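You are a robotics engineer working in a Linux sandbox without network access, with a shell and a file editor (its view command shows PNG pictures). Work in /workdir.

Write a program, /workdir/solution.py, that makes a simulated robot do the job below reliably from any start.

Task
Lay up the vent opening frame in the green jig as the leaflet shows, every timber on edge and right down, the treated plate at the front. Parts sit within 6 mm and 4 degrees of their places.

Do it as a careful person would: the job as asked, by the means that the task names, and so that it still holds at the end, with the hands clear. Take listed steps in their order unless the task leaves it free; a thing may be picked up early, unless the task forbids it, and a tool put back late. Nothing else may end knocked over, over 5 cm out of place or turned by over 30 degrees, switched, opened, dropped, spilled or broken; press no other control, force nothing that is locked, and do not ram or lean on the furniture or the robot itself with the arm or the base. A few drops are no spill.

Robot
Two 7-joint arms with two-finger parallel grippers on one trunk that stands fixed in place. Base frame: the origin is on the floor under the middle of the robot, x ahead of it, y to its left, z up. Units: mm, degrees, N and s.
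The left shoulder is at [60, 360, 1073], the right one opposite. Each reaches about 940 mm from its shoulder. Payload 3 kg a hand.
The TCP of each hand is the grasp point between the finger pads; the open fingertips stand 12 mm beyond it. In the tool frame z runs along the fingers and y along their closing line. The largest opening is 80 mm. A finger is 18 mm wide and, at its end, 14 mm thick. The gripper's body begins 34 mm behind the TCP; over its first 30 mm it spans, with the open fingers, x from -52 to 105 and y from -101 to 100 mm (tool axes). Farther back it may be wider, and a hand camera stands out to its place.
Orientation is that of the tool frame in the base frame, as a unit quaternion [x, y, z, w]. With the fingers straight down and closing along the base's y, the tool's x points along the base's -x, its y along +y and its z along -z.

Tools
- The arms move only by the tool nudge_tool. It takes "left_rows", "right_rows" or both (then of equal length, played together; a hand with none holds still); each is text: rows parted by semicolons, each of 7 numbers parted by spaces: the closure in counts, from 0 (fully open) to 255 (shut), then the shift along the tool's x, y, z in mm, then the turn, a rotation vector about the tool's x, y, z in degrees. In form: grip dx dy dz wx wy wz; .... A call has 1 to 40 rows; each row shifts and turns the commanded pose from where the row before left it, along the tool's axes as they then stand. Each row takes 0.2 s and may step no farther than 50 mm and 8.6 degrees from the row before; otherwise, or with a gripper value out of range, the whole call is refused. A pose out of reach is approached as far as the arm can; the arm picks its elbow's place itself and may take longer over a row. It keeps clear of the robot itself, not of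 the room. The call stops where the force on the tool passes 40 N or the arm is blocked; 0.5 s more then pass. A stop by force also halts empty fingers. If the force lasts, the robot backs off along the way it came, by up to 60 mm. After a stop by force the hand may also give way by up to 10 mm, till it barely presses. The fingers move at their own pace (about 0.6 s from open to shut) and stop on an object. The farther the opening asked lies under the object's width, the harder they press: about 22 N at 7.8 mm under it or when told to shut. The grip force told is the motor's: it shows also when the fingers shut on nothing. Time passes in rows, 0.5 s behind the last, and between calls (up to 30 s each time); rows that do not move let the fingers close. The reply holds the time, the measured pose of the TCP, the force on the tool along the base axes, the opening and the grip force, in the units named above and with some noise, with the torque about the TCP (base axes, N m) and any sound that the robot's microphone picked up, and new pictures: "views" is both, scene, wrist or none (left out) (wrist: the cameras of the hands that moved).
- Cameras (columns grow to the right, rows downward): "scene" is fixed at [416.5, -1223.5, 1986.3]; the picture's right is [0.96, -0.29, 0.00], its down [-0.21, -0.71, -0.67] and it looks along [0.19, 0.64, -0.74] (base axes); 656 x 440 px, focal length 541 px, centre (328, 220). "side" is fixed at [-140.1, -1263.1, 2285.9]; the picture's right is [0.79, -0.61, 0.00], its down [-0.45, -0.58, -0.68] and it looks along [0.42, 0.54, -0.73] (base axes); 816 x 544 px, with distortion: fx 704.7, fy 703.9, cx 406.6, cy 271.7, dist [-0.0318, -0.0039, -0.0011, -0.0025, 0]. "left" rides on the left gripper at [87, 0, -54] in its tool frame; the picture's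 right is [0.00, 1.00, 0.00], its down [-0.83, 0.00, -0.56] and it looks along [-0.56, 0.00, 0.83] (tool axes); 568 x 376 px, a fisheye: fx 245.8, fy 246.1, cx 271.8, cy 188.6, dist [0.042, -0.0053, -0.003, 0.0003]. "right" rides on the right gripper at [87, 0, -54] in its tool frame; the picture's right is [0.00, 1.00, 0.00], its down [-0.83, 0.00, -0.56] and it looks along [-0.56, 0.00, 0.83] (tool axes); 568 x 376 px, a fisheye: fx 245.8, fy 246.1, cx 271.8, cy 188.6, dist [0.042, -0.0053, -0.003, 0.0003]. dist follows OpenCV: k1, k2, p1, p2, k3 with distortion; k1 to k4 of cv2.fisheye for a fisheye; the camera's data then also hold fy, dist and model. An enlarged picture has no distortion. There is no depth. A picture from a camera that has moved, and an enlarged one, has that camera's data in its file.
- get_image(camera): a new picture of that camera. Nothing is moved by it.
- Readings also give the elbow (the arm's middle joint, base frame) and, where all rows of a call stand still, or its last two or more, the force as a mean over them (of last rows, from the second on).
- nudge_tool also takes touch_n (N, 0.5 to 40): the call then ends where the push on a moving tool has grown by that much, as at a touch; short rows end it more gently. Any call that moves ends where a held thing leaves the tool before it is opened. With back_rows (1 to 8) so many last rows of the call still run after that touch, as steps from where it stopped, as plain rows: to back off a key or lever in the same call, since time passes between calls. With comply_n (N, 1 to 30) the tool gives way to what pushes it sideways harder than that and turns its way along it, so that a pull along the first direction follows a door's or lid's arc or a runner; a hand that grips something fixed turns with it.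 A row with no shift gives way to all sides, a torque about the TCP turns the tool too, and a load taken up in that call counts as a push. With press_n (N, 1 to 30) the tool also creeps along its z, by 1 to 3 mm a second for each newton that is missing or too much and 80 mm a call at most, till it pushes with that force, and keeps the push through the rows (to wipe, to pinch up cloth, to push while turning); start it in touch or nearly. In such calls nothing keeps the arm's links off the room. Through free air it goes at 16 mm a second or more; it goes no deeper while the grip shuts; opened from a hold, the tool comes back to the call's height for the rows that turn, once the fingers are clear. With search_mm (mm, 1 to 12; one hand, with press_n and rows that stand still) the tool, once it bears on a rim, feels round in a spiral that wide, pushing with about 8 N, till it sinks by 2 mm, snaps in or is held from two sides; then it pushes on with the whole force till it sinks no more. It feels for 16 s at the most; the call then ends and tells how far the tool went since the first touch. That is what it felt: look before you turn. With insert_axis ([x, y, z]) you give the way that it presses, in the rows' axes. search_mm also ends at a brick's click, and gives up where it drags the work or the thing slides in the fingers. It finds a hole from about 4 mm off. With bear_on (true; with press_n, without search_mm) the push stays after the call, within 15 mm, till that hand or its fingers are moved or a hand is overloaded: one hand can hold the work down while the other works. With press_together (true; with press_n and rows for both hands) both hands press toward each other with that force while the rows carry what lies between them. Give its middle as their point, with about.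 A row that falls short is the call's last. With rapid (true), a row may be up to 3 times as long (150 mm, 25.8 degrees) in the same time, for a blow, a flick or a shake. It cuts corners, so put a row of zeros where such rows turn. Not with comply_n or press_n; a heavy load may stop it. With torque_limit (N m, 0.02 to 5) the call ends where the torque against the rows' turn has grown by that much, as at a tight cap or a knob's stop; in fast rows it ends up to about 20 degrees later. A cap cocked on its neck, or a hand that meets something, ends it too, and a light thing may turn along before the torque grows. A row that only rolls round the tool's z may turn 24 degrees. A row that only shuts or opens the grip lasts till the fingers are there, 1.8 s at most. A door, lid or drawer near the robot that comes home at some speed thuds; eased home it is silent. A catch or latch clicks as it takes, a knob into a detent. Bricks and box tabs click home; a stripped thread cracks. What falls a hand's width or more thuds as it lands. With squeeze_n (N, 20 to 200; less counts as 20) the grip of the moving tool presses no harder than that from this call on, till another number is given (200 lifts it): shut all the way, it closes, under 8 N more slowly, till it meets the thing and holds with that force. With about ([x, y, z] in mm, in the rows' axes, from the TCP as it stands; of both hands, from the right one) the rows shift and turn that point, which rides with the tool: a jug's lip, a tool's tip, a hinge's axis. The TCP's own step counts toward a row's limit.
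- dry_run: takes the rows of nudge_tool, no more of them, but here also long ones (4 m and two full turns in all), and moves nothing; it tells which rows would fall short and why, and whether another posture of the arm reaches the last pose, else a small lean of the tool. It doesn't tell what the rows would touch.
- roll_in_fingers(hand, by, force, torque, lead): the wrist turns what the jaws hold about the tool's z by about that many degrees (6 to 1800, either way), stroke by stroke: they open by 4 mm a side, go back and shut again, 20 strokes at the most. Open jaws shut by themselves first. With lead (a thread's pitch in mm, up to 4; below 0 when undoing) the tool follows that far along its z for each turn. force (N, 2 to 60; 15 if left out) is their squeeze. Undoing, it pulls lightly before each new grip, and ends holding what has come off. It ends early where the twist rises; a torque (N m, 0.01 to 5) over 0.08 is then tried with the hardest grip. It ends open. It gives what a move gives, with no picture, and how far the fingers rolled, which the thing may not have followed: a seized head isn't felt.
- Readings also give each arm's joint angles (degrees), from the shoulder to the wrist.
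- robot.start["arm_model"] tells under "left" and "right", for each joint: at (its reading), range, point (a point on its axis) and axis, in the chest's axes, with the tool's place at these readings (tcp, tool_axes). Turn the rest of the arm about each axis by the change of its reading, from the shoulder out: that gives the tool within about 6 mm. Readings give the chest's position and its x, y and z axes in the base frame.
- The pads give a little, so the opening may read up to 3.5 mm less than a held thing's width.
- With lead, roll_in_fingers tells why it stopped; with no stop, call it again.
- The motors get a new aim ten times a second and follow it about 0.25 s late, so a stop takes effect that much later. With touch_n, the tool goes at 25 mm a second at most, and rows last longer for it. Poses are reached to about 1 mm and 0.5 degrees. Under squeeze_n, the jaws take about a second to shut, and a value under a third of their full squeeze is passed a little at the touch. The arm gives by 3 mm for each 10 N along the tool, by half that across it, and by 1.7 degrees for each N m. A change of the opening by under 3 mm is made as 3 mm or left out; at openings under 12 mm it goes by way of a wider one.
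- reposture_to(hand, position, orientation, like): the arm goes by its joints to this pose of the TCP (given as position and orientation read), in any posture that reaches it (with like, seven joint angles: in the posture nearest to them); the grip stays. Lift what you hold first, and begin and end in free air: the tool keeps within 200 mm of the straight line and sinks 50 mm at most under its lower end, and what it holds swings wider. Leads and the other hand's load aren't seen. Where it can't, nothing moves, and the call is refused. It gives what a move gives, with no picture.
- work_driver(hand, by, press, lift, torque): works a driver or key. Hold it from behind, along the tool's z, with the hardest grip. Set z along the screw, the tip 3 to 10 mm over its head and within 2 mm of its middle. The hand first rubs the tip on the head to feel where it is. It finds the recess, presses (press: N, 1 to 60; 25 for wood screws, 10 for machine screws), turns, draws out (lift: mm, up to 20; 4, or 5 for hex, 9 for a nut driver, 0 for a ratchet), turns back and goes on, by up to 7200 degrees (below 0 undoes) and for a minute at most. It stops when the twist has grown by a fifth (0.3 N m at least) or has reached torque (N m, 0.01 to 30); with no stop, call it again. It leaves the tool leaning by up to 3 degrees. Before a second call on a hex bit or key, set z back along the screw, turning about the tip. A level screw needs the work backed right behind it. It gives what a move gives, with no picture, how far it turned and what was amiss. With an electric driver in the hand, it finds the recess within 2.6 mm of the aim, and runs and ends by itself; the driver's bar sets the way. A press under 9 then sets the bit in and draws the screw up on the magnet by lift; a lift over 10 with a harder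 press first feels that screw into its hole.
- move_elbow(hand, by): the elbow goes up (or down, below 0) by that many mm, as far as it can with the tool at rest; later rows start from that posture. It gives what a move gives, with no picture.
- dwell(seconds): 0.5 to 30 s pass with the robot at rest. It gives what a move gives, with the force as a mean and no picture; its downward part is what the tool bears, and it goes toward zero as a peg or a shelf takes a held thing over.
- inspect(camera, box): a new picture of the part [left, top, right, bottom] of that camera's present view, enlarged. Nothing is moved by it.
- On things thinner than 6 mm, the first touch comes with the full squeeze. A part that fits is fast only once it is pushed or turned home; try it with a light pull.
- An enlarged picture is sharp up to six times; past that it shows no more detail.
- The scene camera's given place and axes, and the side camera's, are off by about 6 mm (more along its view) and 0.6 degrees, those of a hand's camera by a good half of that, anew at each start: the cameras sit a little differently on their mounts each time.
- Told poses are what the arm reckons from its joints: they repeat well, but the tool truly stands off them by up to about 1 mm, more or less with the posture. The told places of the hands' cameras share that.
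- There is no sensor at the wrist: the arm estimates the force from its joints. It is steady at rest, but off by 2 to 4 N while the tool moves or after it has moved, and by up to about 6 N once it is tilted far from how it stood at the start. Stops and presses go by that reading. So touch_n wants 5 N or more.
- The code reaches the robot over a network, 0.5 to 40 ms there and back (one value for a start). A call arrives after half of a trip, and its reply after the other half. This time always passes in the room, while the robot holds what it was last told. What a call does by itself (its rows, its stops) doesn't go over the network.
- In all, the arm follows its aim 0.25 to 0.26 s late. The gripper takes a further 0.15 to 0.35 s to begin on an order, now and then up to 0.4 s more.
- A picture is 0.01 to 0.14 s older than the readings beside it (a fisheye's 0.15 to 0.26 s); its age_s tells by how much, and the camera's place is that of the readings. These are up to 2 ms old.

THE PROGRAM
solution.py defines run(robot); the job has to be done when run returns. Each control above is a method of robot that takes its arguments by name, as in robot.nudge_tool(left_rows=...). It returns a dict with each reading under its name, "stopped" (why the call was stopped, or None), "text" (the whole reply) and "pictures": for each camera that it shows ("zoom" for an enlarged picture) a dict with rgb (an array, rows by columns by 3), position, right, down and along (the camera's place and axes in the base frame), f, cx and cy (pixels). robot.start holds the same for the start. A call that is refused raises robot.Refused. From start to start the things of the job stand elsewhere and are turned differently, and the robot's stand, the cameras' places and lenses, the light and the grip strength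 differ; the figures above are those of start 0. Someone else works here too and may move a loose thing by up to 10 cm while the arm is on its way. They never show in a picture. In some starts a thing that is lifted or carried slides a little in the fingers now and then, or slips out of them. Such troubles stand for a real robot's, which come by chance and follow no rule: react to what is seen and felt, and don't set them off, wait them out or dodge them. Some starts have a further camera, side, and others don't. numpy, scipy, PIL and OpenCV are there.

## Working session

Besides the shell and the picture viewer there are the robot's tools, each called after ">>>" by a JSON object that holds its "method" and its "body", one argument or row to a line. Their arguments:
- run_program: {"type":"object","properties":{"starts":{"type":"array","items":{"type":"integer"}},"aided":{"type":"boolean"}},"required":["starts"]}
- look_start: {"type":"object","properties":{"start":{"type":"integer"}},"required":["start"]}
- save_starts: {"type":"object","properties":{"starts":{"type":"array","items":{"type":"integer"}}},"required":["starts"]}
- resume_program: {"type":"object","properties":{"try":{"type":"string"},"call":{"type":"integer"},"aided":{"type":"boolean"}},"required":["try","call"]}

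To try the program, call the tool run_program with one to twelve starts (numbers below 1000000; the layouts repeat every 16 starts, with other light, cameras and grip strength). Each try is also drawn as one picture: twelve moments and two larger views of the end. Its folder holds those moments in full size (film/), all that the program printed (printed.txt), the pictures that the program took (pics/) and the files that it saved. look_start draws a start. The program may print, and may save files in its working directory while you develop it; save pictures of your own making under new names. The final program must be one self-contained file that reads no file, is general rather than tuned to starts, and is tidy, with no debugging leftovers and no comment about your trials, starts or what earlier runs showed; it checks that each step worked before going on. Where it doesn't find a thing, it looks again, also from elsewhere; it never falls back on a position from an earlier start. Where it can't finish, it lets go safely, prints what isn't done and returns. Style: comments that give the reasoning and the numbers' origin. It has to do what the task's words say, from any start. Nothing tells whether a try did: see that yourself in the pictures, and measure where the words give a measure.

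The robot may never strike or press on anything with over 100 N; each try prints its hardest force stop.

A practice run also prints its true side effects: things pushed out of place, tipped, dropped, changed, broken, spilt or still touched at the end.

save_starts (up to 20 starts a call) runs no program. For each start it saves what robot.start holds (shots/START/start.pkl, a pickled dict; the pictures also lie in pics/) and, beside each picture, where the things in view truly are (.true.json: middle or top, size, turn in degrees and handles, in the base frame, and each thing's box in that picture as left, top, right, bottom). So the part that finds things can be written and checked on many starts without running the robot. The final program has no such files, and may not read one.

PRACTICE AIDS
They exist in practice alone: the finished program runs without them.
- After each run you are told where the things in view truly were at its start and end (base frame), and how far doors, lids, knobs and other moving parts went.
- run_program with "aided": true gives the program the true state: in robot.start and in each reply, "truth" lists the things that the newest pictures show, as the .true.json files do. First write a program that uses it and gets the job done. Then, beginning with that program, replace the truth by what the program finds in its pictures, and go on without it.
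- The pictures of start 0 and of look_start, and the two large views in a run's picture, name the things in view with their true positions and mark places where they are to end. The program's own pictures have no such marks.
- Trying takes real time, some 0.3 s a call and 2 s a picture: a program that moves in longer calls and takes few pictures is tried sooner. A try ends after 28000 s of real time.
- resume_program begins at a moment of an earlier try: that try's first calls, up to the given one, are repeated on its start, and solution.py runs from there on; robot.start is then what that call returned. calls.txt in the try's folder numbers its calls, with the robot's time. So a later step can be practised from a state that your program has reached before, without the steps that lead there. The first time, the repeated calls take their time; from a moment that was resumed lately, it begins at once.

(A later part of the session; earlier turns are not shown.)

```bash
cd /workdir && ls && wc -l src/*.py && cat build.sh && cat src/a_base.py src/b_boxes.py
```

```text
ba.py
ba2.py
build.sh
data.py
lib.py
lib0.py
lib1.py
pics
runs
rv.py
shots
show.py
solution.py
src
start0
t_cal.py
t_hand.py
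t_leaf.py
t_mess.py
t_plan.py
t_sur.py
tmp
tp.sh
vis0.py
  100 src/a_base.py
   98 src/b_boxes.py
  235 src/c_view.py
  343 src/d_timbers.py
  246 src/e_arm.py
  238 src/f_plan.py
  366 src/g_job.py
 1626 total
#!/bin/sh
# build.sh [extra files]: solution.py = src/*.py (+ extras); lib.py = src/*.py only
cd /workdir; cat src/*.py > lib.py; cat src/*.py "$@" > solution.py; python -c "import solution"
"""Lays up the vent opening frame in the green jig.

The leaflet's order is: both plates, king studs, headers, jack studs, cripples, sill.
Every joint has 1 mm of play, so each hand first calibrates its camera against the jig.
From then on all places are in the jig's frame: origin in the middle of its floor, x toward
the top plate, y to the left, z up. Units are mm, degrees and N.
"""
import collections
import functools
import itertools

import cv2
import numpy as np
from scipy.spatial.transform import Rotation

# ---------------------------------------------------------------- the work

THICK, HIGH = 38.0, 89.0        # section of a 2x4 on edge
WEIGHT = 0.0154                 # N for each mm of length: a plate weighs 7.4 N
CHAMFER = 3.0                   # eased edges along the grain
LENGTH = {"sole plate": 482.0, "top plate": 482.0, "king stud": 284.0, "header": 404.0,
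          "jack stud": 206.0, "cripple": 70.0, "sill": 326.0}

# The jig, as measured with the hand cameras and by touch: an 18 mm board that carries a
# 20 mm fence and three blocks, all 38 mm high. Rows are x from, x to, y from, y to.
RIM, BENCH = 38.0, -18.0
INSIDE = np.array([182.0, 242.0])
JIG_PARTS = [(-202, -182, -242, 242), (182, 202, -242, 242), (-202, 202, 242, 262),
             (-202, 202, -262, -242), (-32, 64, -163, 163), (-142, -72, 20, 124),
             (-142, -72, -124, -20)]
JIG_BEVEL = 1.5
BOARD = np.array([214.0, 274.0])

# ---------------------------------------------------------------- the robot

TIP = 12.2                      # fingertips beyond the TCP
SHOULDER = {"left": (60.0, 360.0, 1073.0), "right": (60.0, -360.0, 1073.0)}
# From the arm model: the wrist lies 207 mm behind the TCP and 88 mm beside the tool's axis,
# and at most 719 mm from the shoulder. The last joint turns from -209 to 119 degrees.
WRIST_BACK, WRIST_SIDE, WRIST_NEAR, WRIST_REACH = 207.0, 88.0, 260.0, 711.0
LAST_JOINT = (-195.0, 105.0)
POSTURE = [0, 0, 0, 120, 0, 60, 0]     # elbow up, with the turning joints in mid-range
PARKING = {"left": (470.0, 590.0, 1200.0), "right": (470.0, -590.0, 1200.0)}
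X, Y, Z = np.eye(3)
DOWN = np.diag([-1.0, 1.0, -1.0])   # fingers down, closing along y, camera toward the robot


def unit(v):
    return v / (np.linalg.norm(v, axis=-1, keepdims=True) + 1e-12)


def turn(axis, degrees):
    return cv2.Rodrigues(np.radians(degrees) * np.asarray(axis, float))[0]


def turn_of(matrix):
    """The rotation vector of a matrix, in degrees."""
    return Rotation.from_matrix(matrix).as_rotvec(degrees=True)


def lattice(xs, ys, zs):
    return np.array(list(itertools.product(xs, ys, zs)), float)


class Pose:
    """A rigid transform: a place p and axes R (as columns)."""

    def __init__(self, p=(0, 0, 0), R=np.eye(3)):
        self.p, self.R = np.array(p, float), np.array(R, float)

    def __matmul__(self, other):
        return Pose(self.p + self.R @ other.p, self.R @ other.R)

    def inv(self):
        return Pose(-self.p @ self.R, self.R.T)

    def apply(self, points):
        return np.asarray(points, float) @ self.R.T + self.p

    def local(self, points):
        return (np.asarray(points, float) - self.p) @ self.R

    def shifted(self, by):
        return Pose(self.p + by, self.R)

    def nudged(self, step):
        """Moved by a shift (mm) and a turn (degrees), both along its own axes."""
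        return self @ Pose(step[:3], turn(step[3:], 1.0))

    def turned(self, axis, degrees, about):
        R = turn(axis, degrees)
        return Pose(about + R @ (self.p - about), R @ self.R)

    def heading(self):
        return np.degrees(np.arctan2(self.R[1, 0], self.R[0, 0]))


# The hand camera's nominal mount in the tool frame: it looks 34.2 degrees off the fingers.
MOUNT = Pose((87, 0, -54), turn(Y, -34.2) @ turn(Z, 90))


# ---------------------------------------------------------------- boxes

CORNERS = lattice((-1, 1), (-1, 1), (-1, 1))


class Box:
    """A cuboid. A timber's x runs along its length, y through it and z up its height."""

    def __init__(self, pose, half, kind=None):
        self.pose, self.half, self.kind = pose, np.array(half, float), kind

    @staticmethod
    def spanning(x0, x1, y0, y1, z0, z1):
        low, high = np.array([x0, y0, z0], float), np.array([x1, y1, z1], float)
        return Box(Pose((low + high) / 2), abs(high - low) / 2)

    @staticmethod
    def timber(kind, pose=Pose()):
        return Box(pose, (LENGTH[kind] / 2, THICK / 2, HIGH / 2), kind)

    def at(self, pose):
        return Box(pose, self.half, self.kind)

    def shifted(self, by):
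        return self.at(self.pose.shifted(by))

    def corners(self):
        return self.pose.apply(CORNERS * self.half)

    def heights(self):
        z = self.corners()[:, 2]
        return z.min(), z.max()

    def extent(self, way):
        """Its size along a direction."""
        return 2 * abs(way @ self.pose.R) @ self.half

    def level(self):
        """Whether one of its faces lies level, within half a degree."""
        return abs(self.pose.R[2]).max() > np.cos(np.radians(0.5))

    def tilt(self):
        return np.degrees(np.arccos(min(1.0, abs(self.pose.R[2, 2]))))


def stacked(boxes):
    return (np.array([b.pose.p for b in boxes]), np.array([b.pose.R for b in boxes]),
            np.array([b.half for b in boxes]))


def clearance(these, those):
    """For two stacks of boxes, the gap between each pair; below 0 they overlap.

    It is the widest gap along any of the 15 axes that can separate two cuboids. For pairs
    that are well apart along x, y or z, that distance will do.
    """
    (pa, Ra, ha), (pb, Rb, hb) = these, those
    wide_a, wide_b = (abs(Ra) @ ha[..., None])[..., 0], (abs(Rb) @ hb[..., None])[..., 0]
    gap = (abs(pb - pa[:, None]) - wide_a[:, None] - wide_b).max(-1)
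    i, j = np.nonzero(gap < 35)
    a, b = Ra[i].transpose(0, 2, 1), Rb[j].transpose(0, 2, 1)
    axes = unit(np.concatenate([a, b, np.cross(a[:, :, None], b[:, None]).reshape(-1, 9, 3)], 1))
    apart = (abs(axes @ (pb[j] - pa[i])[..., None])
             - abs(axes @ Ra[i]) @ ha[i, :, None] - abs(axes @ Rb[j]) @ hb[j, :, None])
    gap[i, j] = np.where((axes ** 2).sum(-1) > 0.99, apart[..., 0], -np.inf).max(-1, initial=-np.inf)
    return gap


def gaps(these, those):
    return clearance(stacked(these), stacked(those))


def distances(points, boxes):
    """How far each point is from the nearest of the boxes."""
    p, R, half = stacked(boxes)
    return (abs((points - p[:, None]) @ R) - half[:, None]).max(-1).min(0)


def hidden(points, eye, boxes, margin=1.5, skip=0.02):
    """Which points have one of the boxes between them and the eye.

    The first part of the way is skipped, so that a box that merely touches doesn't hide.
    """
    if not boxes:
        return np.zeros(len(points), bool)
    p, R, half = stacked(boxes)
    start = (points[None] - p[:, None]) @ R
    ray = (eye - points) @ R + 1e-9
    near, far = (-half[:, None] - margin - start) / ray, (half[:, None] + margin - start) / ray
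    enter, leave = np.minimum(near, far).max(-1), np.maximum(near, far).min(-1)
    return (np.maximum(enter, skip) < np.minimum(leave, 1.0)).any(0)


JIG = [Box.spanning(*part, 0, RIM) for part in JIG_PARTS]
BASE = Box.spanning(-BOARD[0], BOARD[0], -BOARD[1], BOARD[1], BENCH, 0)
TABLE = Box.spanning(-2000, 2000, -2000, 2000, BENCH - 200, BENCH)
FIXED = JIG + [BASE, TABLE]
```

```bash
cd /workdir && cat src/c_view.py src/d_timbers.py
```

```text
# ---------------------------------------------------------------- pictures

# Parts of the fisheye picture to have enlarged, which also takes the distortion out.
WIDE, CLOSE = [100, 0, 444, 300], [130, 20, 414, 304]
TURNS = 12                      # edge directions told apart when searching


class View:
    """An enlarged picture of a hand camera, and where in the jig's frame it was taken."""

    def __init__(self, picture, tcp, opening, frame=Pose(), error=np.zeros(6)):
        axes = np.array([picture["right"], picture["down"], picture["along"]]).T
        axes = Rotation.from_matrix(axes).as_matrix()
        # The camera's place is reckoned from the TCP, so that eye and hand share their errors.
        self.told = Pose(tcp + axes @ MOUNT.R.T @ MOUNT.p, axes)
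        self.f, self.centre = picture["f"], np.array([picture["cx"], picture["cy"]])
        # In the logarithm an edge is as strong in the hand's shadow as in the light.
        self.log = np.log(cv2.GaussianBlur(picture["rgb"].astype(np.float32), (0, 0), 0.7) + 12)
        self.free = self.past_gripper(opening, MOUNT.nudged(error))
        self.place(frame, error)
        self.maps = None

    def place(self, frame, error):
        self.camera = frame.inv() @ self.told.nudged(error)

    def past_gripper(self, opening, mount):
        """The pixels that show neither the fingers nor the gripper's body."""
        free = np.ones(self.log.shape[:2], np.uint8)
        for side in (-1, 1):
            finger = [(x, side * (opening / 2 + y), z) for x in (-11, 12)
                      for y, z in ((-1, 13), (16, 13), (-1, -10), (2, -45), (34, -45))]
            outline = self.project(finger, mount).astype(np.int32)
            cv2.fillConvexPoly(free, cv2.convexHull(outline), 0)
        free[int(self.centre[1] + 0.68 * self.f):] = 0      # the body, 34 degrees off the axis
        return cv2.erode(free, np.ones((7, 7)), borderValue=0)

    def project(self, points, camera=None):
        q = (camera or self.camera).local(points)
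        return q[..., :2] / np.maximum(q[..., 2:], 1.0) * self.f + self.centre

    def rays(self, pixels):
        flat = (pixels - self.centre) / self.f
        return np.concatenate([flat, np.ones_like(flat[..., :1])], -1) @ self.camera.R.T

    def index(self, pixels):
        last = np.array(self.free.shape[::-1]) - 1
        column, row = np.moveaxis(np.clip(pixels + 0.5, 0, last).astype(int), -1, 0)
        return row, column

    def shows(self, points, blockers=()):
        return (self.free[self.index(self.project(points))] > 0) & ~hidden(
            points, self.camera.p, blockers)

    def colours(self, pixels):
        grid = pixels.reshape(len(pixels), -1, 2).astype(np.float32)
        found = cv2.remap(self.log, grid, None, cv2.INTER_LINEAR, borderMode=cv2.BORDER_REPLICATE)
        return found.reshape(*pixels.shape[:-1], 3)

    def slopes(self, points, along, span):
        """The colour's slope across edges through the points, at offsets up to span pixels.

        Returns the edges' pixels and normals, the offsets, and the slopes at these.
        """
        pixels = self.project(points)
        tangent = unit(self.project(points + along) - pixels)
        normal = tangent[:, ::-1] * (1, -1)
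        offsets = np.linspace(-span - 1, span + 1, int(4 * span) + 5)
        line = pixels[:, None] + offsets[:, None] * normal[:, None]
        profile = np.mean([self.colours(line + k * tangent[:, None]) for k in range(-4, 5, 2)], 0)
        return pixels, normal, offsets[2:-2], (profile[:, 4:] - profile[:, :-4]) / 2

    def edge_maps(self):
        """For each of TURNS directions, how surely (0 to 1) an edge passes each pixel."""
        if self.maps is None:
            gx, gy = (cv2.Sobel(self.log, -1, *d) / 8 for d in ((1, 0), (0, 1)))
            xx, xy, yy = (cv2.GaussianBlur(g.sum(-1), (0, 0), 1.0)
                          for g in (gx * gx, gx * gy, gy * gy))
            power = np.hypot(xx - yy, 2 * xy)
            direction = np.arctan2(2 * xy, xx - yy) / 2 + np.pi / 2
            sure = power / (power + 2 * FAINT ** 2 + 0.5 * cv2.GaussianBlur(power, (0, 0), 2.5))
            self.maps = np.array([
                cv2.dilate(sure * np.cos(direction - k * np.pi / TURNS) ** 16, np.ones((3, 3)))
                for k in range(TURNS)], np.float32)
        return self.maps

    def support(self, points, along):
        """How surely edges pass the points in these directions, and which are in view."""
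        pixels = self.project(points)
        step = self.project(points + along) - pixels
        k = np.rint(np.arctan2(step[..., 1], step[..., 0]) * TURNS / np.pi).astype(int) % TURNS
        row, column = self.index(pixels)
        return self.edge_maps()[k, row, column], self.free[row, column] > 0


FAINT = 0.05                    # slope of the log colour per pixel that the grain reaches


def peaks(offsets, strength):
    """The place and height of each row's best peak; those near the middle are preferred."""
    rows = np.arange(len(strength))
    weighted = strength * np.exp(-0.7 * (offsets / offsets[-1]) ** 2)
    inner = strength[:, 1:-1]
    crest = (inner >= strength[:, :-2]) & (inner >= strength[:, 2:])
    k = (weighted[:, 1:-1] * crest).argmax(1) + 1
    before, top, after = (strength[rows, k + i] for i in (-1, 0, 1))
    shift = np.clip((before - after) / (2 * (before - 2 * top + after) - 1e-9), -1, 1)
    return offsets[k] + shift * (offsets[1] - offsets[0]), top * crest[rows, k - 1]


def robust_fit(residuals, start, scale, stiffness):
    """Least squares that discounts residuals beyond scale; stiffness holds weak unknowns."""
    x = np.array(start, float)
    for _ in range(4):
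        r = residuals(x)
        J = np.array([(residuals(x + 0.05 * e) - r) / 0.05 for e in np.eye(len(x))]).T
        weighted = J.T / (1 + (r / scale) ** 2)
        hold = np.diag(np.broadcast_to(stiffness, x.shape))
        x -= np.linalg.solve(weighted @ J + hold, weighted @ r + hold @ (x - start))
    return x


# ---------------------------------------------------------------- finding the jig

def spot_jig(view, heights):
    """The jig's frame within some mm, from its blue-green parts; None if it isn't in view."""
    step = 4.0
    best, frame = 0.45, None    # the jig itself matches by 0.7 and more
    xs, ys = np.arange(-212, 213, step), np.arange(-272, 273, step)
    pattern = np.zeros((len(xs), len(ys)), np.float32)
    for x0, x1, y0, y1 in JIG_PARTS:
        pattern[np.ix_((xs > x0) & (xs < x1), (ys > y0) & (ys < y1))] = 1
    span = np.arange(-500, 501, step)
    grid = np.stack(np.meshgrid(span, span, [RIM], indexing="ij"), -1)[:, :, 0]
    ray = view.rays(np.array(view.free.shape[::-1]) / 2)
    for height, heading in itertools.product(heights, range(-30, 31, 2)):
        middle = view.camera.p + ray * (height - view.camera.p[2]) / ray[2]
        plane = Pose(middle, turn(Z, heading))
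        pixels = view.project(plane.apply(grid))
        red, green, blue = np.moveaxis(view.colours(pixels), -1, 0)
        painted = ((green > red + 0.1) & (blue > red - 0.05)).astype(np.float32)
        painted[view.free[view.index(pixels)] == 0] = pattern.mean()
        _, match, _, (j, i) = cv2.minMaxLoc(
            cv2.matchTemplate(painted, pattern, cv2.TM_CCOEFF_NORMED))
        if match > best:
            best, frame = match, plane @ Pose((span[i] - xs[0], span[j] - ys[0], 0))
    return frame


def jig_edges(eye):
    """Points on the outlines of the green parts as seen from eye, with outward normals.

    A side that faces the eye ends on the floor; one that doesn't, at its bevelled top.
    """
    points, outward = [], []
    for part, axis, side in itertools.product(JIG, (0, 1), (-1, 1)):
        along, out = np.eye(3)[axis], side * np.eye(3)[1 - axis]
        reach = part.half[axis] - 8
        edge = part.pose.p + out * part.half + np.outer(np.arange(-reach, reach, 8), along)
        inside = (abs(edge[0, :2]) <= INSIDE + 1).all()
        facing = (eye - edge[0]) @ out / eye[2]
        if part.half[axis] < 15 or 0 < facing < 0.08 or (facing > 0 and not inside):
            continue
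        if facing > 0:
            edge[:, 2] = 0
        else:
            edge[:, 2] = RIM
            edge += JIG_BEVEL * (unit(out - facing * Z) - out - Z)
        clear = ~hidden(edge + out, eye, [b for b in JIG if b is not part])
        points.append(edge[clear])
        outward.append(np.tile(out, (clear.sum(), 1)))
    return np.concatenate(points), np.concatenate(outward)


def calibrate(views, frame, height_known):
    """Fits the jig's frame and the camera's mounting error to the jig's edges in the views.

    Returns both, with the median miss in pixels. The camera's height on the hand and the
    jig's height can hardly be told apart, so one of them is held.
    """
    def settle(x):
        moved = frame.nudged([*x[:3], 0, 0, x[3]])
        for view in views:
            view.place(moved, x[4:10])
        return moved

    def residuals(x):
        settle(x)
        # Glare makes bright areas bleed over dark ones by the same amount at every edge.
        return np.concatenate([((view.project(points) - pixels) * normal).sum(1) + x[10]
                               for view, points, pixels, normal in found])

    x = np.zeros(11)
    stiffness = [1e-4, 1e-4, 1e6 if height_known else 1e-4, 1e-4] + [0.05] * 3 + [1.0] * 4
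    for span in (12, 8, 5, 3, 2):
        settle(x)
        found = []
        for view in views:
            points, out = jig_edges(view.camera.p)
            pixels, normal, offsets, slopes = view.slopes(points, np.cross(out, Z), span)
            # The paint has the least red, so red rises outward.
            sign = np.sign(((view.project(points + out) - pixels) * normal).sum(1))[:, None]
            red = np.exp(view.colours(pixels[:, None] + offsets[:, None] * normal[:, None]))[..., 0]
            shift, height = peaks(offsets, slopes[..., 0] * sign * np.sqrt(red / 100))
            good = view.shows(points) & (height > FAINT)
            found.append((view, points[good], (pixels + shift[:, None] * normal)[good],
                          (normal * sign)[good]))
        x = robust_fit(residuals, x, span / 4, stiffness)
    return settle(x), x[4:10], np.median(abs(residuals(x)))



def find_leaflet(views):
    """A box round the leaflet, an A3 sheet that leans back by 30 degrees behind the jig.

    Its outline is where paper, which has much blue in it, meets wood, which has little.
    """
    half, lean = np.array([210.0, 148.0]), Pose(R=turn(Y, 30)) @ Pose((0, 0, 148))
    rim = [(u, -1) for u in np.linspace(-0.95, 0.95, 12)]
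    rim += [(u, v) for u in (-1, 1) for v in np.linspace(-0.9, 0.9, 8)]
    best = np.array([320.0, 50.0, 0.0])
    for steps, band in (((20, 25, 5), 20), ((4, 5, 1), 8)):
        inner, outer = (lean.apply(np.insert(rim * (half + b), 0, 0, 1)) for b in (-band, band))
        places = best + np.array(list(itertools.product(range(-7, 8), repeat=3))) * steps
        turned = Rotation.from_euler("z", -places[:, 2], degrees=True).as_matrix()
        feet = np.insert(places[:, None, :2], 2, BENCH, 2)
        score = 0.0
        for view in views:
            paper, wood = (view.index(view.project(p @ turned + feet)) for p in (inner, outer))
            step = np.clip(view.log[paper][..., 2] - view.log[wood][..., 2], -0.3, 0.3)
            white = np.ptp(view.log[paper], axis=-1) < 0.25
            score = score + (np.minimum(step, 0.3 * white) * view.free[paper] * view.free[wood]).sum(1)
        best = places[score.argmax()]
    sheet = Pose((*best[:2], BENCH), turn(Z, best[2])) @ lean
    return Box(sheet @ Pose((30, 0, 0)), (38, *(half + 10)))

# ---------------------------------------------------------------- finding timbers

CLEAR = 0.25                    # least clarity of a timber's edges for it to count as seen


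@functools.lru_cache(None)
def outline(kind, most=16):
    """Points along a timber's 12 edges, in its own frame; at most so many on each.

    With them come the edge's direction, the normals of its two faces and its chamfer.
    A cripple is a short length of 2x4 with its grain, and so its chamfers, upright.
    """
    half, grain, rows = Box.timber(kind).half, 2 if kind == "cripple" else 0, []
    for axis, s, t in itertools.product(range(3), (-1, 1), (-1, 1)):
        along, one, other = np.roll(np.eye(3), -axis, 0) * [[1], [s], [t]]
        reach = half[axis] - 7
        for u in np.linspace(-reach, reach, int(np.clip(reach / 7 * most / 16, most / 4, most))):
            rows.append([(one + other) * half + u * along, along, one, other,
                         np.full(3, CHAMFER * (axis == grain))])
    return np.array(rows).transpose(1, 0, 2)


def evidence(kind, p, R, views, blockers=(), only=slice(None)):
    """For each pose (p, R): the support that the views give each edge point, and its weight.

    The edges round the upper face count most: the others are often shaded or covered.
    """
    points, along, one, other, chamfer = (a[only] for a in outline(kind))
    turned = R.transpose(0, 2, 1)
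    points = (points - 0.4 * chamfer * (one + other)) @ turned + p[:, None]
    along, one, other = along @ turned, one @ turned, other @ turned
    total, count = 0.0, 0.0
    for view in views:
        sight = view.camera.p - points
        support, seen = view.support(points, along)
        seen &= ((sight * one).sum(-1) > 0) | ((sight * other).sum(-1) > 0)
        if blockers:
            # An edge that already belongs to a blocker can't be counted again.
            covered = hidden(points.reshape(-1, 3), view.camera.p, blockers, margin=3, skip=0)
            seen &= ~covered.reshape(seen.shape)
        total, count = total + support * seen, count + seen
    upper = np.maximum(one[..., 2], other[..., 2]) > 0.6
    return total / np.maximum(count, 1), np.minimum(count, 2) * np.where(upper, 0.5, 0.15)


def log_odds(support):
    """An edge that is seen speaks for a pose, and one that is missing strongly against it."""
    return np.log((support + 0.1) / 0.4)


def merit(kind, p, R, views, blockers=()):
    support, weight = evidence(kind, p, R, views, blockers)
    _, along, *_ = outline(kind)
    # The ends alone tell the kinds apart, so they weigh more than their length.
    stretch = np.where(along[:, 0] > 0, LENGTH[kind] / (along[:, 0] > 0).sum() * 4, 20.0)
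    return (log_odds(support) * weight * stretch).sum(-1)


def refine(timber, views, blockers=(), spans=(6, 4, 2.5), free=(0, 1, 2, 3, 4, 5), most=16):
    """Moves the timber till its edges lie on those in the views.

    Only the free ones of its six motions are fitted. Also returns the clarity (0 to 1) of
    the faintest of the four edges round its upper face; three of them must be in view.
    """
    points, along, one, other, chamfer = outline(timber.kind, most)
    pose, basis = timber.pose, np.eye(6)[list(free)]
    for span in spans:
        found, hits, looks = [], np.zeros(len(points)), np.zeros(len(points))
        upper = np.maximum(one @ pose.R[2], other @ pose.R[2]) > 0.6
        for view in views:
            sight = unit(pose.local(view.camera.p) - points)
            first, second = (sight * one).sum(1, keepdims=True), (sight * other).sum(1, keepdims=True)
            # A chamfer has two edges. Both are looked for together, if both can be seen.
            a, b = points - chamfer * other, points - chamfer * one
            bevel = first + second > 0
            a, b = np.where(bevel | (first > 0), a, b), np.where(bevel | (second > 0), b, a)
            seen = (np.maximum(first, second)[:, 0] > 0.03) & view.shows(pose.apply(a), blockers)
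            if not seen.any():
                continue
            way = along[seen] @ pose.R.T
            pixels, normal, offsets, slopes = view.slopes(pose.apply(a[seen]), way, span)
            twin = view.slopes(pose.apply(b[seen]), way, span)[3]
            strength = sum(np.sqrt(np.linalg.norm(s, axis=-1)) for s in (slopes, twin)) / 2
            shift, height = peaks(offsets, strength)
            sure = height ** 4 / (height ** 4 + FAINT ** 2)
            hits[seen] += sure
            looks[seen] += 1
            found.append((view, a[seen], pixels + shift[:, None] * normal,
                          normal * (sure * np.where(upper[seen], 1.0, 0.5))[:, None]))
        if not found:
            return timber, 0.0

        def residuals(x):
            moved = pose.nudged(x @ basis)
            return np.concatenate([((view.project(moved.apply(a)) - pixels) * normal).sum(1)
                                   for view, a, pixels, normal in found])

        pose = pose.nudged(robust_fit(residuals, np.zeros(len(basis)), span / 4, 0.1) @ basis)
    axis = abs(pose.R[2]).argmax()
    face = (one + other)[:, axis] * pose.R[2, axis] > 0
    edges = [face & ((one + other) @ way > 0) for i in range(3) if i != axis
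             for way in (np.eye(3)[i], -np.eye(3)[i])]
    clarities = [hits[edge].sum() / looks[edge].sum() for edge in edges if looks[edge].sum() > 1]
    return timber.at(pose), min(clarities) if len(clarities) > 2 else 0.0


def straight_edges(views, region):
    """The straight edges within the region that several views agree on, best first.

    An edge in one view spans a plane; two such planes meet in a line, which the other
    views must bear out. Each comes as its two end points.
    """
    fans = []
    for view in views:
        gray = np.clip((view.log[..., 1:].mean(-1) - 2.5) * 80, 0, 255).astype(np.uint8)
        ends = cv2.createLineSegmentDetector(cv2.LSD_REFINE_STD, 0.8, 0.6, 1.0).detect(gray)[0]
        ends = np.zeros((0, 2, 2)) if ends is None else ends.reshape(-1, 2, 2)
        long = np.linalg.norm(ends[:, 0] - ends[:, 1], axis=1) > 22
        fans.append(unit(view.rays(ends[long & (view.free[view.index(ends.mean(1))] > 0)])))
    lines = []
    for (one, rays), (other, others) in itertools.permutations(zip(views, fans), 2):
        normals = unit(np.cross(others[:, 0], others[:, 1]))
        depth = (normals @ (other.camera.p - one.camera.p)) / (rays @ normals.T + 1e-9)
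        ends = one.camera.p + depth.transpose(0, 2, 1)[..., None] * rays[:, None]
        sight = unit(ends.mean(2) - other.camera.p)
        within = (sight[..., None, :] * others).sum(-1).min(-1) > (others[:, 0] * others[:, 1]).sum(-1)
        across = abs(unit(np.cross(rays[:, 0], rays[:, 1])) @ normals.T) < np.cos(np.radians(6))
        inside = (abs(region.pose.local(ends)) < region.half).all((-1, -2))
        level = abs(unit(ends[:, :, 1] - ends[:, :, 0])[..., 2]) < 0.7
        lines.append(ends[within & across & inside & level])
    lines = np.concatenate(lines)
    way = lines[:, 1:] - lines[:, :1]
    points = lines[:, :1] + np.linspace(0, 1, 10)[:, None] * way
    agreed = sum((support - 0.4) * seen for support, seen in
                 (view.support(points, unit(way)) for view in views)).mean(1)
    worth = agreed * np.sqrt(np.linalg.norm(way[:, 0], axis=1))
    kept = []
    while len(kept) < 150 and len(worth) and worth.max() > 1.5:
        start, end = lines[worth.argmax()]
        kept.append((start, end))
        beside = np.linalg.norm(np.cross(lines - start, unit(end - start)), axis=-1).max(1)
        apart = np.linalg.norm(lines.mean(1) - (start + end) / 2, axis=1)
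        worth[(beside < 6) & (apart < np.linalg.norm(end - start) / 2 + 10)] = 0
    return kept


def guesses(kind, start, end, views):
    """The best poses of a timber that has this line as one of its edges."""
    half, way, middle = Box.timber(kind).half, unit(end - start), (start + end) / 2
    side = unit(np.cross(Z, way))
    rolls = np.array([turn(way, a) for a in range(0, 360, 5)]) @ np.array([way, side, np.cross(way, side)]).T
    for axis in (0, 2) if kind == "cripple" else (0,):
        if np.linalg.norm(end - start) > 2 * half[axis] + 25:
            continue
        R = np.tile(np.roll(rolls, axis, 2), (2, 1, 1))
        corner = np.repeat(np.roll([[0, 1, 1], [0, -1, 1]], axis, 1), len(rolls), 0) * (half - 1)
        p = middle - (R @ corner[..., None])[..., 0]
        points, along, *_ = outline(kind)
        near = (along[:, axis] > 0) & (abs(points[:, axis]) < 60)
        support, weight = evidence(kind, p, R, views, only=near)
        score = ((support - 0.3) * weight).sum(1)
        score[p[:, 2] - abs(R[:, 2]) @ half < BENCH - 10] = -np.inf
        score[::18] *= 1.2      # most timbers end up on a face
        for _ in range(3):
            k = score.argmax()
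            if score[k] > 0:
                slid = p[k] + np.outer(np.arange(-half[axis], half[axis], 3.0), way)
                merits = merit(kind, slid, np.tile(R[k], (len(slid), 1, 1)), views)
                yield merits.max(), Pose(slid[merits.argmax()], R[k])
            score[np.linalg.norm(p - p[k], axis=1) < 15] = -np.inf


def by_outline(kinds, views, region, rest, up):
    """Guesses at timbers that lie level at the height rest, with their axis number up upright.

    The edges of all views are laid over each other in the plane of the upper face, and
    its rectangle is tried at every place and heading.
    """
    step, depth = 2.0, Box.timber("cripple").half[up]
    size = int(2 * np.linalg.norm(region.half[:2]) / step)
    span = (np.arange(size) - size / 2) * step
    grid = np.stack(np.meshgrid(span, span, [rest + 2 * depth]), -1)[:, :, 0]
    inside = (abs(grid[..., :2]) < region.half[:2]).all(-1)
    origin = np.append(region.pose.p[:2], 0)
    odds = np.zeros((TURNS, size, size), np.float32)
    for k in range(TURNS):
        seen = [view.support(grid[inside] + origin, turn(Z, 180 * k / TURNS) @ X) for view in views]
        count = sum(free for _, free in seen)
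        support = sum(support * free for support, free in seen) / np.maximum(count, 1)
        odds[k][inside] = log_odds(support) * np.minimum(count, 2)
    axes = np.roll(np.eye(3), 2 - up, 0)
    hits = []
    for heading in range(180):
        warp = cv2.getRotationMatrix2D((size / 2, size / 2), heading, 1)
        ways = [cv2.warpAffine(odds[round(a * TURNS / 180) % TURNS], warp, (size, size))
                for a in (heading, heading + 90)]
        for kind in set(kinds):
            half = np.rint((axes @ Box.timber(kind).half - 1)[:2] / step).astype(int)
            score = 0.0
            for i, way in enumerate(ways):
                window = np.where(np.arange(2) == i, 2 * half[i] - 3, 1)
                # As in merit, a short side counts for at least 80 mm.
                side = cv2.blur(way, tuple(window.tolist())) * max(half[i], 20)
                score = score + np.roll(side, half[1 - i], i) + np.roll(side, -half[1 - i], i)
            for _ in range(3):
                _, best, _, (u, v) = cv2.minMaxLoc(score)
                cv2.circle(score, (u, v), 12, 0, -1)
                R = turn(Z, heading)
                hits.append((best, kind, Pose(origin + R @ (span[u], span[v], rest + depth), R @ axes)))
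    return distinct(hits, 8)


def distinct(hits, most):
    """Of (score, kind, pose): for each kind, the best that aren't nearly the same place."""
    kept = {}
    for score, kind, pose in sorted(hits, key=lambda hit: -hit[0]):
        guess, others = Box.timber(kind, pose), kept.setdefault(kind, [])
        if score > 0 and len(others) < most and gaps([guess], FIXED).min() > -9 and not any(
                same_place(guess, other, 12) for other in others):
            others.append(guess)
    return [guess for others in kept.values() for guess in others]


def by_edges(kinds, views, region, known):
    """Guesses at timbers that lie anyhow, from their straight edges."""
    return distinct([(score, kind, pose) for a, b in straight_edges(views, region)
                     if gaps([Box(Pose((a + b) / 2), (0, 0, 0))], JIG + known).min() > 2
                     for kind in set(kinds) for score, pose in guesses(kind, a, b, views)
                     if gaps([Box.timber(kind, pose)], FIXED + known).min() > -9], 30)


def same_place(one, other, tolerance):
    apart = np.linalg.norm(one.corners()[:, None] - other.corners(), axis=-1)
    return apart.min(1).max() < tolerance


def levelled(timber, solids):
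    """The timber turned square onto its lowest face, at rest on what is under it."""
    R = timber.pose.R
    axis = abs(R[2]).argmax()
    up = R[:, axis] * np.sign(R[2, axis])
    square = turn(unit(np.cross(up, Z)), np.degrees(np.arccos(min(up[2], 1.0)))) @ R
    # The upper face is what was seen best, so its middle stays where it is.
    top = timber.pose.p + up * timber.half[axis]
    levels = [b.heights()[1] + 2 * timber.half[axis] for b in solids]
    top[2] = min(levels, key=lambda z: abs(z - top[2]))
    return timber.at(Pose(top - Z * timber.half[axis], square)), axis


def fits(guess, views, known):
    """The guess fitted freely and, if it is nearly level, also fitted as lying level."""
    free = refine(guess, views, JIG + known)[0] if not guess.level() else guess
    yield free
    level, axis = levelled(free, FIXED + known)
    if abs(free.pose.R[2]).max() > np.cos(np.radians(20)) and same_place(free, level, 30):
        yield refine(level, views, JIG + known, free=[(axis + 1) % 3, (axis + 2) % 3, axis + 3])[0]


def choose(candidates, kinds, views, known):
    """The best supported set of candidates that can all be there at once, and at rest."""
    # Treated wood has a greenness of 0.12 and more, plain wood of 0.04 at the most.
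    treated = {timber: greenness(timber, views) > 0.08 for timber in candidates}

    def worth(timber, others):
        gap = gaps([timber], FIXED + others)[0]
        level = timber.level()
        if gap.min() < -5 or treated[timber] != (timber.kind == "sole plate"):
            return 0.0
        borne = (gap < 5).sum() >= (1 if level else 2)
        return merit(timber.kind, timber.pose.p[None], timber.pose.R[None], views,
                     JIG + others)[0] * (1.0 if level else 0.9) * (1.0 if borne else 0.6)

    def greedy(power):
        found, total, rest = [], 0.0, candidates
        while True:
            taken = [t.kind for t in found]
            rest = [t for t in rest if taken.count(t.kind) < kinds.count(t.kind)]
            worths = np.array([worth(t, known + found) for t in rest])
            # A clear outline earns 0.7 for each mm of its length, one made of other edges 0.2.
            sizes = np.array([2 * LENGTH[t.kind] + 180 for t in rest])
            ranks = worths / sizes ** power * (worths > 0.25 * sizes)
            if not ranks.any():
                return total, found
            found.append(rest.pop(ranks.argmax()))
            found[-1].score = worths[ranks.argmax()]
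            total += worths[ranks.argmax()]

    # Longest first may join two timbers into one; clearest first may take a part for the whole.
    return max(greedy(0), greedy(1), key=lambda result: result[0])[1]


def search(kinds, views, region, known, fallen, hunches=()):
    """Finds timbers of these kinds in the region: standing on the bench or, if fallen, anyhow."""
    hunches = [*hunches, *by_outline(kinds, views, region, BENCH, 2)]
    if fallen:
        hunches += by_edges(kinds, views, region, known)
    return choose([t for guess in hunches for t in fits(guess, views, known)], kinds, views, known)


def greenness(timber, views):
    """How much green stands out on the timber's upper face, whatever the light's warmth."""
    axis = abs(timber.pose.R[2]).argmax()
    points = np.outer(np.linspace(-0.8, 0.8, 15) * timber.half[0], X)
    points[:, axis] = timber.half[axis] * np.sign(timber.pose.R[2, axis])
    points = timber.pose.apply(points)
    colours = np.concatenate([v.colours(v.project(points))[v.shows(points)] for v in views])
    return np.median(colours @ (-0.5, 1, -0.5)) if len(colours) else 0.0


def in_fingers(held, view, pushed):
    """Where a held timber sits now, from a view in the tool's frame, and how well that fits.

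    The pads fix its side faces, so it can only have swung between them, or slid down, or
    up if it was pushed. This shows in the width and taper of its top face, which is some
    50 mm from the camera.
    """
    points, along, one, other, chamfer = outline(held.kind, 64)
    top = (np.maximum(one[:, 2], other[:, 2]) > 0) & (abs(points[:, 0]) < 150)
    upward = one[:, 2:] > 0
    outer = (points - chamfer * np.where(upward, one, other))[top]
    inner = (points - chamfer * np.where(upward, other, one))[top]
    down = -held.pose.R[:, 2]

    def best(slides, swings, skews):
        # A little sideways play takes up what is left of the camera's mounting error.
        shifts = (np.outer(slides, down)[:, None] + np.outer(np.arange(-0.9, 1, 0.3), Y)).reshape(-1, 1, 3)
        found = []
        for swing, skew in itertools.product(swings, skews):
            swung = Pose(R=turn(Y, swing) @ turn(down, skew)) @ held.pose
            way = along[top] @ swung.R.T
            outline_seen, seen = view.support(swung.apply(outer) + shifts, way)
            chamfer_seen, _ = view.support(swung.apply(inner) + shifts, way)
            scores = ((2 * outline_seen + chamfer_seen) * seen).sum(1) / (3 * seen.sum(1) + 30)
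            k = scores.argmax()
            found.append((scores[k] * (1 - abs(swing) / 60), shifts[k, 0] @ down, swing))
        return max(found)

    _, slide, swing = best(np.arange(-8 if pushed else -1, 24, 0.5), np.arange(-15, 15.1, 0.5), [0])
    score, slide, swing = best(slide + np.arange(-2, 2.1, 0.25), swing + np.arange(-2, 2.1, 0.2),
                               np.arange(-0.6, 0.7, 0.2))
    return held.at((Pose(R=turn(Y, swing)) @ held.pose).shifted(slide * down)), score
```

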